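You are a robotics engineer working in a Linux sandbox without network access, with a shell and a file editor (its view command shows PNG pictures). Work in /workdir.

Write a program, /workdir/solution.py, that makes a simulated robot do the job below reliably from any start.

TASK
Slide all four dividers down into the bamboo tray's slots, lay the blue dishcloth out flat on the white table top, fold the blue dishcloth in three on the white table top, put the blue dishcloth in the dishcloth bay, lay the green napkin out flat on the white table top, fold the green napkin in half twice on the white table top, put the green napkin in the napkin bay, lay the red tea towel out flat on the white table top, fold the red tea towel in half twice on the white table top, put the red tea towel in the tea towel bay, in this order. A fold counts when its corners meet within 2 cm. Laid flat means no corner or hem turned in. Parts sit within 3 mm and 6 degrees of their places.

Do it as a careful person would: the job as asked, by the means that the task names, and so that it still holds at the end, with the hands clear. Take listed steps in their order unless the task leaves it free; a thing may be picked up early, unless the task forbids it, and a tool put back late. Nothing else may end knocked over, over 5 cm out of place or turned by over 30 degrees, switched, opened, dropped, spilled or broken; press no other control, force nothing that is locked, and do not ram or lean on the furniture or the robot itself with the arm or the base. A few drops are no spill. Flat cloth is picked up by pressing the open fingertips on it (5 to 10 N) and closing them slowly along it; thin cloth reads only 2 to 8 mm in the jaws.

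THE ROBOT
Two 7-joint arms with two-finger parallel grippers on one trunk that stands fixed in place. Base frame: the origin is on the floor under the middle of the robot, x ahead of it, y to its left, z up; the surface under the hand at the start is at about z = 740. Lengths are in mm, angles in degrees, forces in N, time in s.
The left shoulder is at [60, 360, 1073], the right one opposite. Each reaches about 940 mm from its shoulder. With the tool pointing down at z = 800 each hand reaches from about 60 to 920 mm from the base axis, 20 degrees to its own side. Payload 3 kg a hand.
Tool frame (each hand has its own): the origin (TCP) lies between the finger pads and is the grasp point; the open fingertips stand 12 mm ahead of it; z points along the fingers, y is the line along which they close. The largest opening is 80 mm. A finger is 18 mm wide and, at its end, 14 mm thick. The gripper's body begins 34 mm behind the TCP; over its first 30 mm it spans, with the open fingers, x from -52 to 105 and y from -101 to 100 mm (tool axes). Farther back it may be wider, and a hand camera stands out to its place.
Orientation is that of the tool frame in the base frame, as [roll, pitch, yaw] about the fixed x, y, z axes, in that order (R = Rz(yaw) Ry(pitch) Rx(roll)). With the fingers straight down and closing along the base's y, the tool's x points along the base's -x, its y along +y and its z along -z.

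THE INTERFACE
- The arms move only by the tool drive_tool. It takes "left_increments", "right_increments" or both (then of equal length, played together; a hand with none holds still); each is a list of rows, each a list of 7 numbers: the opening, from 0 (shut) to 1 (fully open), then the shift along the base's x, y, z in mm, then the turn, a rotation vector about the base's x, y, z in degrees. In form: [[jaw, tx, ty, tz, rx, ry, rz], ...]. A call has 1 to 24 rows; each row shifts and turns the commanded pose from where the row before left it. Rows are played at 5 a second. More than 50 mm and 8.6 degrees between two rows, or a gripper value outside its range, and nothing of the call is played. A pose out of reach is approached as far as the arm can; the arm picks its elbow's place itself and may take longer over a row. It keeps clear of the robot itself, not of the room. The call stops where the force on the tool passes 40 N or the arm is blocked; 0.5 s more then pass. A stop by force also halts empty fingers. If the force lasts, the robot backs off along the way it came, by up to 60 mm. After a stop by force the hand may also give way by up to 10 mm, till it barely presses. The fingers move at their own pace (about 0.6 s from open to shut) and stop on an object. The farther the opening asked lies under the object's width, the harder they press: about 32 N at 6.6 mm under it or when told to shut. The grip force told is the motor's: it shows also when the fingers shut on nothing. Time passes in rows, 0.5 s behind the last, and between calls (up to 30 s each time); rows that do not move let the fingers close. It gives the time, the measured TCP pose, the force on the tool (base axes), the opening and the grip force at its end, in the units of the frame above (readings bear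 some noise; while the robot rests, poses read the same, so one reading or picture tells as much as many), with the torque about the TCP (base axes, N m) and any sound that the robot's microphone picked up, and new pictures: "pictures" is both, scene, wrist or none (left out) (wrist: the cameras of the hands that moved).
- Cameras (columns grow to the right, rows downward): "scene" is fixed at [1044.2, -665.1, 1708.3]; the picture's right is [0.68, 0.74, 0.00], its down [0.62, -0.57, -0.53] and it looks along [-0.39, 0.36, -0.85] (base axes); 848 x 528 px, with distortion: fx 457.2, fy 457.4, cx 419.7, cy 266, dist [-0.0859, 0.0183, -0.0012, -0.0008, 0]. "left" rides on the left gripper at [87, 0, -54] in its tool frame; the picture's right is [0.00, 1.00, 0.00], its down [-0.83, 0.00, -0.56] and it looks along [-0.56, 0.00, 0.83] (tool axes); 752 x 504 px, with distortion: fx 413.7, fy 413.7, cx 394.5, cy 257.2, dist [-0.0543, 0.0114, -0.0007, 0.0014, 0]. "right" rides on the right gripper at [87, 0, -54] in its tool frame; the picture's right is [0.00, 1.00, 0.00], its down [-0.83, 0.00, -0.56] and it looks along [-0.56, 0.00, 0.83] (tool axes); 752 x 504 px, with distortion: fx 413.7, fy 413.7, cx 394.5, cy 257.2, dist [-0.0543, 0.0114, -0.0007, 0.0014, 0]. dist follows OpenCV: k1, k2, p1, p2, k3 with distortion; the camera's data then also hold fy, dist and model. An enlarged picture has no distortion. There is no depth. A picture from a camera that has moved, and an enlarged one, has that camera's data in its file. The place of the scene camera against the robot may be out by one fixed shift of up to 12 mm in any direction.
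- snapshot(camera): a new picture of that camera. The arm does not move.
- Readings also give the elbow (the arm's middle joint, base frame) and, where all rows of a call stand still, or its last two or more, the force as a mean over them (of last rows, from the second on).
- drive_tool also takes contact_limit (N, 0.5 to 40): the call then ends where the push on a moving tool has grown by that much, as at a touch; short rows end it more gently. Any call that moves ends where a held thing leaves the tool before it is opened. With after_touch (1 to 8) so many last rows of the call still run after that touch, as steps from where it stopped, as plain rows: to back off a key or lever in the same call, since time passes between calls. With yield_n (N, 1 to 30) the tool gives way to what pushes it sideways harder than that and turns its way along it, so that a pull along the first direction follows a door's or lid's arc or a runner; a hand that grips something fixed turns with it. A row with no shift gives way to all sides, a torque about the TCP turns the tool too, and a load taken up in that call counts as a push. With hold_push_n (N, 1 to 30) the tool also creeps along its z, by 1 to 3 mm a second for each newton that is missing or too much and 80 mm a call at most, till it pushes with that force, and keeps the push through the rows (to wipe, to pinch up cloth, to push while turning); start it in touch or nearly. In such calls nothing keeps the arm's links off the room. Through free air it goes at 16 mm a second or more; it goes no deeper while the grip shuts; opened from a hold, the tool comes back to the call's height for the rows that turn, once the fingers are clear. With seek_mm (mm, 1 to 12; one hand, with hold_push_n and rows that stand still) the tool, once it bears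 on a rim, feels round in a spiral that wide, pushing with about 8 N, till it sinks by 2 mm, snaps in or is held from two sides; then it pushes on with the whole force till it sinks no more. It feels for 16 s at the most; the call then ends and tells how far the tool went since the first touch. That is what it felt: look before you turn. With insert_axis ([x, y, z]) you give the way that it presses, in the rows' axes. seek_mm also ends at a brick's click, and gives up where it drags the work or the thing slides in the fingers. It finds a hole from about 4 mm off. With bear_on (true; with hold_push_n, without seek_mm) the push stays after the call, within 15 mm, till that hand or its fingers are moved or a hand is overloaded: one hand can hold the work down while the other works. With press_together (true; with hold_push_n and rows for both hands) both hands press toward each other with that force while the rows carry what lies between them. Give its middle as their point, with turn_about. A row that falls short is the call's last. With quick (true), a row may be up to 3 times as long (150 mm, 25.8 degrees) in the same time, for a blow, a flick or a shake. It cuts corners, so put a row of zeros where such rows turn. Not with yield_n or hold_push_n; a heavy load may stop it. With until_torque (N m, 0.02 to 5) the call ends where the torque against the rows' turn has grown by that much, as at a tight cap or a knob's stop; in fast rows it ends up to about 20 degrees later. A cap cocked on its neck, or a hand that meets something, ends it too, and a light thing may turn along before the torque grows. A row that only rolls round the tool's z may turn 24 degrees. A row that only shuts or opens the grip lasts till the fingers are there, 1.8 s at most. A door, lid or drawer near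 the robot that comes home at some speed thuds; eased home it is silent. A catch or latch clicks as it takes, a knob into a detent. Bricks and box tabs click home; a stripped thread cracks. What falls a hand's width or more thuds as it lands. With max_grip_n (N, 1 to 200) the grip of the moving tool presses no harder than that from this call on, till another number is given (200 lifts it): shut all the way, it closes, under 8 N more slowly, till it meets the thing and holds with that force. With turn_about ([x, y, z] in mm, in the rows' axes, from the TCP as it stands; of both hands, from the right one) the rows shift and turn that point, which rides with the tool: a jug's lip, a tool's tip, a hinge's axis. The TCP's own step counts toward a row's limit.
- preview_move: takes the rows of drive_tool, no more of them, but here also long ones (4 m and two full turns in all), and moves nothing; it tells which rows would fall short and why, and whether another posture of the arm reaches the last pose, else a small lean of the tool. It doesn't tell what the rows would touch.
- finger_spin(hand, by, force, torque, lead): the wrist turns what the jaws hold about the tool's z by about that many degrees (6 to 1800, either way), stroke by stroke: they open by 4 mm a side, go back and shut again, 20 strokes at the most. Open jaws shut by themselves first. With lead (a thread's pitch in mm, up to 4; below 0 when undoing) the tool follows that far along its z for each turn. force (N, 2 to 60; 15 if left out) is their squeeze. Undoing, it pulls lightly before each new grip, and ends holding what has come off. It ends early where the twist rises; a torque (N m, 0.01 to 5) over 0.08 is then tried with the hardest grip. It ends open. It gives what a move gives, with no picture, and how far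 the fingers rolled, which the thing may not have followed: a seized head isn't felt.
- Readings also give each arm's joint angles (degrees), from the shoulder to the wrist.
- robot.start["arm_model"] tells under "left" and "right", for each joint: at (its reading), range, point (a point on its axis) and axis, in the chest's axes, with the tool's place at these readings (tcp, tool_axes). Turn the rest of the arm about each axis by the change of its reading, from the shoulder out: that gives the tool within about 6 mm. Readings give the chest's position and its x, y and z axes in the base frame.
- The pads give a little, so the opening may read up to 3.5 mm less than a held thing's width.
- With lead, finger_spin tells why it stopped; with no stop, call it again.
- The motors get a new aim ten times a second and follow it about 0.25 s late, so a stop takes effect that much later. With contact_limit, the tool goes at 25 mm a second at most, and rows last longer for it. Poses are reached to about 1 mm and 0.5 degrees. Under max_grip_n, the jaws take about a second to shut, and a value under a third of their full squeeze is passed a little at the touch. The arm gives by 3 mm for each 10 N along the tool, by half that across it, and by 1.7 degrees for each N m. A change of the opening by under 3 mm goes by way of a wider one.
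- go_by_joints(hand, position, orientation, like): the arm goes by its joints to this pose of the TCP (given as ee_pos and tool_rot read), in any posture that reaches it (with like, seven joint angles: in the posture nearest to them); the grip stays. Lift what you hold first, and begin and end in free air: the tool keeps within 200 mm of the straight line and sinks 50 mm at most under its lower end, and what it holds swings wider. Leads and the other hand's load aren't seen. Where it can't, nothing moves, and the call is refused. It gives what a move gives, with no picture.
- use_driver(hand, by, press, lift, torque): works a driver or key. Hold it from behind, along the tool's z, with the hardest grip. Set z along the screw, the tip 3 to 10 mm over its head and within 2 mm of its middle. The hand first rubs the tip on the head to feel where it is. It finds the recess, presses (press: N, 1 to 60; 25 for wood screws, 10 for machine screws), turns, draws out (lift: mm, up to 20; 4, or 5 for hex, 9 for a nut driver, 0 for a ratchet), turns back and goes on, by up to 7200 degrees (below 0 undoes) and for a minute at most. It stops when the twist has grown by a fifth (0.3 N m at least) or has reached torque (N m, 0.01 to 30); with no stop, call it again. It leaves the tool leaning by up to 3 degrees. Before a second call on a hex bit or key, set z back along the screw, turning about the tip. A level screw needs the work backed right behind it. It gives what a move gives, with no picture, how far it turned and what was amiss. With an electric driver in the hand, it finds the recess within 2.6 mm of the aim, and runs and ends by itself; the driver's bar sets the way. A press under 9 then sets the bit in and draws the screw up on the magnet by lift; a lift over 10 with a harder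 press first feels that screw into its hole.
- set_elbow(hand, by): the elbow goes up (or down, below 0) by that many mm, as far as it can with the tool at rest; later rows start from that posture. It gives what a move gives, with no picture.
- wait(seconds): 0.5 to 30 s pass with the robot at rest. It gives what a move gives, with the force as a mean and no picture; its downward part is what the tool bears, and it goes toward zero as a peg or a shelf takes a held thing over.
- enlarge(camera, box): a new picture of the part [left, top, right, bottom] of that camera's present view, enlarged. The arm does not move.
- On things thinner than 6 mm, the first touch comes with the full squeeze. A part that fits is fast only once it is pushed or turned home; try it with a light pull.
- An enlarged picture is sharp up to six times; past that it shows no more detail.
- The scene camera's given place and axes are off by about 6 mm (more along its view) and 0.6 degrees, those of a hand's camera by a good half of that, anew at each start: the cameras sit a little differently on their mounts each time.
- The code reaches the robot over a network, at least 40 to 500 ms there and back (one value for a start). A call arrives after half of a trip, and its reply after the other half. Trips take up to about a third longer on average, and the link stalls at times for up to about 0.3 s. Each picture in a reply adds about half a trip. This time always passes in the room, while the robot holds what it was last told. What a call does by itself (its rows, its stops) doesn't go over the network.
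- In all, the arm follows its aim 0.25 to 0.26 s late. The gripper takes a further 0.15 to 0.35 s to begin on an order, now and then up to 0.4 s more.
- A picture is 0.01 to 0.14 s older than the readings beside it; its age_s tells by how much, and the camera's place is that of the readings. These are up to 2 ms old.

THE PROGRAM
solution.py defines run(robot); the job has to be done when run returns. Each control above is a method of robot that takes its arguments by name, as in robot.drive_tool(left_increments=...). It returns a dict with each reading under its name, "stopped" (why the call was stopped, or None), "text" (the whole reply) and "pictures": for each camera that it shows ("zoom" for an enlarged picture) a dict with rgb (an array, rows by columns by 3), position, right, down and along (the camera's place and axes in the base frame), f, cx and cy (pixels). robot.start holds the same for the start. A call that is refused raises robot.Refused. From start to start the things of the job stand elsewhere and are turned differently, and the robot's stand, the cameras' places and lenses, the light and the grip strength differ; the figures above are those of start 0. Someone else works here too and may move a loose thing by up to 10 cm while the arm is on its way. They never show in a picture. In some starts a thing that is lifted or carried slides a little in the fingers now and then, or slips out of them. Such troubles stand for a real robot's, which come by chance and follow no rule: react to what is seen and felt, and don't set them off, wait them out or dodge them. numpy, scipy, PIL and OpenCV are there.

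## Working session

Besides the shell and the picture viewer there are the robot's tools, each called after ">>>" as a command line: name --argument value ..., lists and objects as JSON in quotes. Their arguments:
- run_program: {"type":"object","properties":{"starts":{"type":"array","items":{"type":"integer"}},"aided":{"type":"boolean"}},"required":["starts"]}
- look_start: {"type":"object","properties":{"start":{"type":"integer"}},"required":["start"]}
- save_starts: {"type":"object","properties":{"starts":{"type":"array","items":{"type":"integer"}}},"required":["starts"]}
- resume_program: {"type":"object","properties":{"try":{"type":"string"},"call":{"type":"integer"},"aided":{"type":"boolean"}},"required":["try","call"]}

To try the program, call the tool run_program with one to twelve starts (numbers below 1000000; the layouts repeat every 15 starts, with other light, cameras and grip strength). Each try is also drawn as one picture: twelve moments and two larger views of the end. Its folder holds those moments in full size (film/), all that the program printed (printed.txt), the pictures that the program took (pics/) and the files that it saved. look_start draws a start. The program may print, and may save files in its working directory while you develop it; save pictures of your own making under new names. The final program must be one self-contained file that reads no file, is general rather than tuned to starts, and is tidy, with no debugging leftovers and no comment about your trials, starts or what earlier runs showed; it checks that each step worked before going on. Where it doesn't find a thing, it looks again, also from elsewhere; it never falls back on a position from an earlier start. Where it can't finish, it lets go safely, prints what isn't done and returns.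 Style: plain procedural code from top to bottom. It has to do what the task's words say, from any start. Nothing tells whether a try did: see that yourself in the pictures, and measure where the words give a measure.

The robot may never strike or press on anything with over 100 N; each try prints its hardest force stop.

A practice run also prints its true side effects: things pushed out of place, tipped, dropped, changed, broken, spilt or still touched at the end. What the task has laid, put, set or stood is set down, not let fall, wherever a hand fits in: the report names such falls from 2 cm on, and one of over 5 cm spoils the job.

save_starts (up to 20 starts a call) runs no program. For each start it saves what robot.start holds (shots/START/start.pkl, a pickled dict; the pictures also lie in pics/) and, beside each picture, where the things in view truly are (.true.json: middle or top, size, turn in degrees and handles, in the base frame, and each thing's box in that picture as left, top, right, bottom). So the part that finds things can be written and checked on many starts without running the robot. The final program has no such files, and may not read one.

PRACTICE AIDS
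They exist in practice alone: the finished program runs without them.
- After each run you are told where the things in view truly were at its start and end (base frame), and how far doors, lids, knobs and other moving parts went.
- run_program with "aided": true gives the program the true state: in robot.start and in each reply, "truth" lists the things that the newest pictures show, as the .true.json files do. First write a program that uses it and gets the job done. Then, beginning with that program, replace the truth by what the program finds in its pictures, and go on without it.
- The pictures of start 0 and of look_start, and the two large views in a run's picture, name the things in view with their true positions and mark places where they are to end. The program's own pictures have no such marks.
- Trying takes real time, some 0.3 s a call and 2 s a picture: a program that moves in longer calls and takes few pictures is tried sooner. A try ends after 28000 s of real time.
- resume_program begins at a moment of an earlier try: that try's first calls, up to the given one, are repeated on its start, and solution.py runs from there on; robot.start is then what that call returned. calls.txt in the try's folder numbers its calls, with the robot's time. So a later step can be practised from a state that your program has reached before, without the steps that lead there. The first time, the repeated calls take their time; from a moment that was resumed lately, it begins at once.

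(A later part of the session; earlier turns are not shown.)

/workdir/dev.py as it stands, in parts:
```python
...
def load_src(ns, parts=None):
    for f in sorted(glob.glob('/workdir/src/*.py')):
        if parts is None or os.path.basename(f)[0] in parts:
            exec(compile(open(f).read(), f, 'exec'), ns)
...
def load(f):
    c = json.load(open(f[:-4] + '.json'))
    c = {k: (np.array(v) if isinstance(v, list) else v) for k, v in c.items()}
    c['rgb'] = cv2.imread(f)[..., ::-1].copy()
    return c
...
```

```bash
cd /workdir && grep -n "insert\|calibrated\|tray \|pick" runs/032_start110/notes.txt | head -70; for d in runs/032_*; do echo $d; grep -h "calibrated\|insert" $d/notes.txt | cut -c1-170; done | head -90
```

```text
1:[5 12] calibrated [ 751.2 -455.5  740.    -0.4    0.     0. ] 411 [-1.4 -1.1 12.4 -0.1  0.   0.7] [0.23, 0.0] 460.0
3:[8 21] tray [ 751.9 -457.2   -0.5] 128
4:[9 24] pick [ 509.9 -106.2   88.5] 68 29 29 5 5
5:[18 45] insert 0 [-3.3 -6.5 -0.1] [ 0.1  0.6 -0.7  0. ] [6.4 1.7 5.1 0.7] -0.12 11.6
6:[21 51] tray [ 748.9 -454.9   -0.6] 115
7:[22 53] pick [ 673.4 -127.5   99.5] 68 29 29 5 5
8:[31 74] insert 1 [ -5.  -11.   -0.3] [-0.4 -3.7  0.2  0.6] [ 3.7  1.1  0.9 -0.1] 0.11 11.5
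9:[34 79] tray [ 747.8 -453.5   -0.9] 149
10:[35 82] pick [757.5 -97.5  91.3] 68 29 29 5 5
12:[44 98] tray [ 748.1 -453.3   -0.9] 153
13:[45 100] pick [756.8 -96.4  90.9] 68 29 29 5 5
14:[54 121] insert 2 [-1.5 -4.6 21.1] [-0.2 -3.1  2.  -2.8] [ 5.1  2.   3.2 -0.2] -0.15 11.8
16:[61 136] tray [ 749.5 -445.9    0. ] 150
17:[62 138] pick [757.3 -94.9  90.5] 68 29 29 5 5
19:[71 153] tray [ 749.3 -445.5    0. ] 149
20:[72 155] pick [749.7 -94.4  89.8] 68 29 29 5 5
21:[81 174] insert 2 [-1.9 -4.9 24. ] [-0.5 -4.8  0.3  0.3] [ 6.3 -0.4  3.3 -1.8] 0.05 11.7
23:[88 188] tray [ 742.9 -441.7    0.3] 150
24:[89 189] pick [749.6 -97.6  89.6] 68 29 29 5 5
25:[98 208] insert 2 [-2.  -5.1 19.3] [-0.9 -3.1 -1.3 -0.5] [ 4.5  1.9  5.5 -3. ] 0.29 12.0
27:[105 225] tray [ 736.5 -439.7    0.3] 129
28:[106 226] pick [749.4 -96.4  89.2] 68 29 29 5 5
29:[115 246] insert 2 [-1.5 -4.3 24.6] [ 0.4 -3.5  0.5 -0.7] [ 5.4  1.9  3.8 -1.6] -0.17 11.7
31:[122 261] tray [ 727.2 -438.8    0.3] 131
32:[123 263] pick [748.6 -96.1  88.3] 68 29 29 5 5
33:[132 283] insert 2 [-2.1 -5.5 24.6] [-0.1 -3.1 -0.7 -1.7] [ 6.   1.8  2.6 -2.5] -0.04 12.0
35:[139 298] tray [ 718.7 -436.7    0.3] 129
36:[140 300] pick [749.6 -95.4  87.6] 68 29 29 5 5
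38:[149 314] tray [ 718.5 -436.4    0.3] 128
39:[150 317] pick [747.8 -93.7  87.4] 68 29 29 5 5
40:[159 337] insert 2 [-1.7 -4.7 24.5] [-0.1 -3.4  0.7  0. ] [ 6.   0.7  3.7 -3. ] -0.16 11.8
42:[166 354] tray [ 711.5 -434.6    0.3] 131
43:[167 356] pick [747.3 -91.8  86.4] 68 29 29 5 5
44:[176 376] insert 2 [-4.  -9.9  0. ] [ 0.2 -3.2  0.6  1.3] [ 4.5  0.4  1.9 -0.5] 0.07 11.9
47:[187 396] tray [ 709.  -433.    -0.1] 154
48:[193 407] tray [ 595.3 -432.5   -0.4] 150
49:[194 409] pick [719.8 -88.9  79.6] 68 29 29 5 5
50:[203 428] insert 3 [-5.2 -7.5 21.4] [ 0.1 -1.1  0.8 -2.8] [ 0.   1.1 -0.1 -2. ] -0.05 11.8
54:[208 438] tray [ 596.7 -429.4    0.7] 157
55:[214 448] tray [ 749.  -453.7   -0.6] 137
165:[565 1414] tray [ 749.3 -452.4   -0.6] 173
runs/032_start108
[5 12] calibrated [ 751.9 -454.8  740.    -0.2    0.     0. ] 375 [-0.3 -0.4  2.8  0.2  0.2  0.1] [0.22, 0.0] 460.0
[18 41] insert 0 [ -5.8 -10.    0. ] [ 0.5 -0.7 -1.2 -0.5] [ 2.5 -0.3  2.2  1.3] 0.06 11.6
[31 67] insert 1 [-3.1 -9.9 -0.2] [ 0.2 -2.6 -0.3 -1.8] [ 3.7 -0.2  1.2  1.7] 0.11 11.5
[45 92] insert 2 [-0.7 -3.4 21.1] [-2.4 -4.6  1.9 -2.7] [ 4.3  1.7  3.1 -1.5] -0.16 11.5
[63 130] insert 2 [-2.3 -4.6 20.6] [ 0.3 -2.5 -0.2 -2. ] [ 2.7 -0.8  3.7 -0.6] -0.03 11.4
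[81 168] insert 2 [-3.4 -9.9  0.1] [-0.1 -2.9 -0.4 -0.3] [5.1 0.4 2.2 0.1] 0.02 11.7
[108 219] insert 3 [ -6.6 -13.    0. ] [ 0.6 -1.8 -0.5 -0.6] [ 3.6  0.8  1.3 -0.9] 0.09 11.8
runs/032_start109
[5 13] calibrated [ 752.5 -455.2  740.     0.2    0.     0. ] 399 [ 0.1  3.   3.9 -0.1 -0.1 -0.3] [0.29, 0.01] 460.0
[18 46] insert 0 [-4.1 -9.  -0.3] [-2.7 -0.1  1.1 -1.7] [3.7 0.4 1.  1.3] -0.11 11.8
[32 78] insert 1 [ -5.9 -11.8   0.1] [ 0.5 -2.7 -1.   0.3] [ 4.  -0.1  1.6 -0.8] -0.08 11.8
[45 105] insert 2 [ -4.8 -11.1   0. ] [ 0.1 -2.9 -0.1 -0.4] [ 3.8 -0.9  1.  -0.3] 0.12 11.8
[72 159] insert 3 [ -6.5 -11.6  -0.1] [ 0.9  0.4 -1.8 -0.2] [ 5.4 -0.4  0.7 -0.1] 0.03 11.5
runs/032_start110
[5 12] calibrated [ 751.2 -455.5  740.    -0.4    0.     0. ] 411 [-1.4 -1.1 12.4 -0.1  0.   0.7] [0.23, 0.0] 460.0
[18 45] insert 0 [-3.3 -6.5 -0.1] [ 0.1  0.6 -0.7  0. ] [6.4 1.7 5.1 0.7] -0.12 11.6
[31 74] insert 1 [ -5.  -11.   -0.3] [-0.4 -3.7  0.2  0.6] [ 3.7  1.1  0.9 -0.1] 0.11 11.5
[54 121] insert 2 [-1.5 -4.6 21.1] [-0.2 -3.1  2.  -2.8] [ 5.1  2.   3.2 -0.2] -0.15 11.8
[81 174] insert 2 [-1.9 -4.9 24. ] [-0.5 -4.8  0.3  0.3] [ 6.3 -0.4  3.3 -1.8] 0.05 11.7
[98 208] insert 2 [-2.  -5.1 19.3] [-0.9 -3.1 -1.3 -0.5] [ 4.5  1.9  5.5 -3. ] 0.29 12.0
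[115 246] insert 2 [-1.5 -4.3 24.6] [ 0.4 -3.5  0.5 -0.7] [ 5.4  1.9  3.8 -1.6] -0.17 11.7
[132 283] insert 2 [-2.1 -5.5 24.6] [-0.1 -3.1 -0.7 -1.7] [ 6.   1.8  2.6 -2.5] -0.04 12.0
[159 337] insert 2 [-1.7 -4.7 24.5] [-0.1 -3.4  0.7  0. ] [ 6.   0.7  3.7 -3. ] -0.16 11.8
[176 376] insert 2 [-4.  -9.9  0. ] [ 0.2 -3.2  0.6  1.3] [ 4.5  0.4  1.9 -0.5] 0.07 11.9
[203 428] insert 3 [-5.2 -7.5 21.4] [ 0.1 -1.1  0.8 -2.8] [ 0.   1.1 -0.1 -2. ] -0.05 11.8
runs/032_start111
[5 12] calibrated [ 751.7 -454.2  740.    -0.1    0.     0. ] 413 [ 0.3  0.5 -1.4 -0.2 -0.3 -0.1] [0.34, 0.01] 460.0
[18 45] insert 0 [-2.8 -6.3 -0.7] [ 0.1  0.3 -0.1 -1.5] [4.6 0.4 4.3 1.7] 0.19 11.7
[31 73] insert 1 [ -3.9 -10.    0.1] [ 0.7 -2.6 -1.6 -0.5] [4.8 1.1 1.5 3.1] 0.0 11.6
[44 102] insert 2 [ -6.6 -12.5  -0.1] [-0.5 -1.3 -0.7  1.1] [5.2 1.7 3.5 0.6] -0.16 11.5
[63 142] insert 3 [ -4.8 -11.5   0.2] [-0.7 -1.1 -1.2 -0.3] [5.2 0.6 1.2 1.7] -0.08 11.9
runs/032_start112
[5 15] calibrated [ 751.7 -504.4  740.     0.     0.     0. ] 435 [ 2.5 -2.7 -7.  -0.3  0.   0.2] [0.25, 0.01] 460.0
[18 43] insert 0 [-5.2 -8.8 -0.2] [ 1.4 -0.7 -1.6 -0.5] [ 4.9  0.6  3.4 -0.1] -0.22 11.6
[32 73] insert 1 [-3.8 -9.9  0. ] [ 0.5 -3.  -0.8 -1. ] [5.1 1.6 1.3 1. ] 0.18 11.6
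[46 100] insert 2 [-2.  -5.7  0.1] [-0.3 -2.6 -1.2 -0.3] [ 6.9 -0.8  3.3  0.3] -0.06 11.7
[73 153] insert 3 [ -5.4 -10.3   0.1] [-0.8 -1.6 -0.3  0. ] [4.2 0.4 1.2 0.5] 0.02 11.7
runs/032_start113
[5 12] calibrated [ 751.3 -554.1  740.     0.2    0.     0. ] 432 [ 1.2 -5.1  4.7 -0.3  0.1  0.2] [0.26, 0.01] 460.0
[18 42] insert 0 [-3.6 -9.9 -0.1] [ 1.   0.6  0.7 -1.5] [ 4.2 -0.8  2.6 -0.2] -0.2 11.4
[31 69] insert 1 [-3.7 -9.6  0.2] [ 0.5 -0.8 -0.3 -2. ] [ 3.2  0.5  0.6 -0.5] 0.06 12.0
[44 96] insert 2 [ -4.5 -10.    0. ] [-0.8 -3.4 -0.5 -0.5] [ 3.2  0.4  1.5 -0.2] 0.03 11.7
[71 144] insert 3 [-3.3 -5.7 22.3] [-0.2 -0.8 -0.4  0.7] [6.1 0.7 4.6 0.9] 0.06 11.5
[88 179] insert 3 [-3.6 -9.6  0.2] [-0.3 -1.5  0.   0.9] [5.9 0.  1.4 1.2] -0.02 11.5
runs/032_start114
[5 12] calibrated [ 751.7 -455.7  740.     0.     0.     0. ] 439 [ 1.7  2.1 -1.6 -0.2  0.3  0.1] [0.26, 0.01] 460.0
[18 44] insert 0 [-4.  -8.9  0.3] [ 0.3  0.8  0.9 -2.3] [3.2 1.6 0.9 2.5] -0.02 11.4
[32 73] insert 1 [ -4.3 -10.4   0.1] [-0.7 -0.2  1.7 -2.6] [3.9 0.6 1.1 0.9] -0.1 11.6
[45 100] insert 2 [-4.7 -8.4 -0.4] [-0.5 -3.5  0.2 -0.3] [ 5.  -0.1  2.4 -0.5] 0.04 12.0
[72 151] insert 3 [ -4.5 -11.1   0.4] [ 0.6 -0.7 -0.9  0.1] [ 5.8  0.   3.2 -0.3] -0.05 11.4
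runs/032_start115
[5 12] calibrated [ 752.9 -455.   740.     0.1    0.     0. ] 432 [ 0.2 -2.2  2.5  0.3 -0.4 -0.5] [0.26, 0.01] 462.0
[18 44] insert 0 [-3.9 -9.3  0. ] [-0.3 -0.5 -0.4  0.7] [ 2.2  1.   0.8 -0.6] 0.05 11.5
[31 74] insert 1 [-2.7 -5.6 -0.2] [-1.3  0.   0.5 -2.1] [6.2 1.1 3.6 0.8] 0.2 11.9
[44 104] insert 2 [-3.1 -9.6  0.2] [-0.1 -2.  -0.2  0.2] [ 5.2  0.1  1.  -0.6] -0.04 11.5
[63 144] insert 3 [-3.4 -9.9  0.2] [-1.5 -2.3  1.  -0.6] [ 5.3  1.   3.1 -0.3] 0.05 11.7
runs/032_start116
[5 15] calibrated [ 752.4 -454.4  740.     0.1    0.     0. ] 417 [ 0.8  1.8  7.3  0.1  0.1 -0.1] [0.29, 0.01] 462.0
[18 46] insert 0 [-2.6 -6.  22. ] [-0.8  0.9  4.6 -1.7] [4.4 1.8 2.9 1.3] 0.1 11.7
[35 84] insert 0 [-3.  -8.6 -0.2] [-0.1  0.   0.9 -1.7] [ 5.1  0.7  2.4 -1.2] -0.09 11.7
[48 112] insert 1 [-4.2 -8.4 -0.1] [-1.1 -1.5  2.9 -1.1] [ 4.5 -0.2  1.6  1.8] 0.05 11.8
[61 137] insert 2 [-2.2 -7.5  0. ] [-1.3 -1.9  0.7 -2.1] [4.1 0.1 1.9 0.1] -0.02 12.0
[80 172] insert 3 [ -3.8 -10.9   0.1] [-0.5 -2.  -0.7  0.1] [ 6.2  0.5  1.9 -0.2] 0.07 11.5
runs/032_start117
[5 13] calibrated [ 752.6 -554.7  740.    -0.2    0.     0. ] 368 [-0.1 -1.5  2.1  0.2  0.1 -0.1] [0.25, 0.01] 462.0
[18 45] insert 0 [ 0.  -1.6 20.7] [ 0.2 -0.6  1.1 -3.9] [ 5.9  0.2  3.8 -2.9] -0.32 11.6
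[35 84] insert 0 [-4.8 -9.2  0.1] [ 0.3  0.6 -1.5  0.2] [3.6 0.5 2.  0. ] 0.03 11.9
[49 113] insert 1 [ -3.7 -10.6   0. ] [-1.  -2.2  1.3 -1.4] [ 2.7  0.7  0.8 -0.5] -0.04 11.6
[63 142] insert 2 [-4.4 -9.3 -0.1] [ 0.1 -2.1 -1.2  0.7] [ 6.5 -0.1  1.3 -0.6] 0.11 11.5
[90 199] insert 3 [-4.5 -9.8  0.1] [-0.8 -1.6 -0.3  0.3] [ 4.6  1.2  1.  -1.3] -0.02 11.3
runs/032_start118
[5 12] calibrated [ 751.4 -455.   740.     0.4    0.     0. ] 445 [-1.9 -0.7 -2.1 -0.5  0.5 -0. ] [0.22, 0.01] 460.0
[18 40] insert 0 [-3.1 -8.6 -0.2] [-0.4  0.6 -1.6  0.6] [ 5.   0.9  5.  -0.1] 0.04 11.6
[31 64] insert 1 [-3.7 -9.7  0. ] [-0.4 -1.5 -0.9  0.1] [3.8 0.  1.2 1. ] -0.13 11.7
[45 90] insert 2 [-3.4 -9.9  0. ] [-0.1 -3.  -0.8 -0.4] [ 5.6  0.8  1.2 -0.6] 0.1 11.6
[64 127] insert 3 [ -4.8 -10.8   0.1] [ 0.3 -1.6 -0.7  0. ] [ 5.7  1.1  1.2 -0.5] 0.0 11.7
runs/032_start119
[5 16] calibrated [ 752.1 -456.   740.     0.1    0.     0. ] 435 [  1.5  -2.2 -11.4  -0.    0.4  -0.3] [0.29, 0.01] 460.0
[18 50] insert 0 [-2.2 -5.3 -0.2] [ 0.3  1.8  5.4 -3.1] [3.3 0.2 2.9 1.9] -0.27 11.6
[42 102] insert 1 [ -4.  -10.2   0. ] [-0.3 -2.7  0.7  0.2] [ 5.4  0.4  1.6 -0.6] -0.07 11.8
[55 132] insert 2 [-3.3 -4.  20.1] [0.  0.9 0.4 1.3] [4.6 1.3 2.8 1.2] 0.16 11.7
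[72 171] insert 2 [-2.1 -7.1 -0.1] [-0.5 -3.5  0.1  0. ] [ 5.1  0.   3.1 -1.7] 0.0 11.6
[100 232] insert 3 [ -4.2 -11.6   0. ] [-0.8  0.2 -1.3  0.1] [ 5.8  0.4  2.9 -1. ] -0.03 11.8
```

```bash
cd /workdir && ls runs/032_start110/pics | head -12; ls *.md notes* 2>/dev/null; ls runs | head -40 | tr '\n' ' '; grep -l -i "rib" old/* -r 2>/dev/null | head; grep -h -i "rib" -r old/*.py *.py 2>/dev/null | sort | uniq | head -20
```

```text
000_left.json
000_left.png
000_right.json
000_right.png
000_scene.json
000_scene.png
001_left.json
001_left.png
001_right.json
001_right.png
002_right.json
002_right.png
002_start0 003_start0 003_start5 004_start0 004_start5 005_start0 005_start1 005_start11 005_start13 005_start14 005_start4 005_start5 005_start9 006_start1 007_start15 007_start16 007_start17 007_start18 007_start19 007_start21 007_start22 007_start23 007_start25 007_start26 007_start27 007_start28 008_start16 008_start17 008_start18 008_start21 008_start23 008_start26 008_start27 008_start29 008_start30 008_start31 009_start32 009_start33 009_start34 009_start35 old/src_0150/d_dividers.py
old/src_0200/d_dividers.py
old/src_0310/d_dividers.py
old/src_0320/d_dividers.py
old/src_a/d_dividers.py
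    It is rolled so that one lower edge dips between the ribs, shifted along itself till both ends are
    inside the walls, shifted across till it meets the ribs, and then stood upright and pushed down."""
```

```bash
cd /workdir && cat > tmp/rib.py <<'E'
import sys; sys.path.insert(0,'/workdir')
import dev, cv2, numpy as np, glob
ns={}; dev.load_src(ns)
ims=[]
for f in sorted(glob.glob('runs/032_start109/pics/00[2-6]_right.png')):
    c=dev.load(f); print(f,c['position'])
    for p in ([811.5,-305,780],[811.5,-605,780]):
        q=ns['project'](c,np.array(p)); x,y=map(int,q)
        if 25<x<727 and 25<y<479:
            ims.append(cv2.resize(c['rgb'][y-25:y+25,x-25:x+25,::-1],(300,300),interpolation=cv2.INTER_CUBIC))
while len(ims)%4: ims.append(ims[0]*0)
cv2.imwrite('tmp/m.png',np.vstack([np.hstack(ims[i:i+4]) for i in range(0,len(ims),4)]))
E
python3 tmp/rib.py
```

```text
runs/032_start109/pics/002_right.png [ 773.8 -453.6 1161.4]
runs/032_start109/pics/004_right.png [ 747.4 -435.4 1160.2]
runs/032_start109/pics/005_right.png [ 538.8 -563.9 1040.4]
runs/032_start109/pics/006_right.png [ 520.3 -455.5 1119.4]
```

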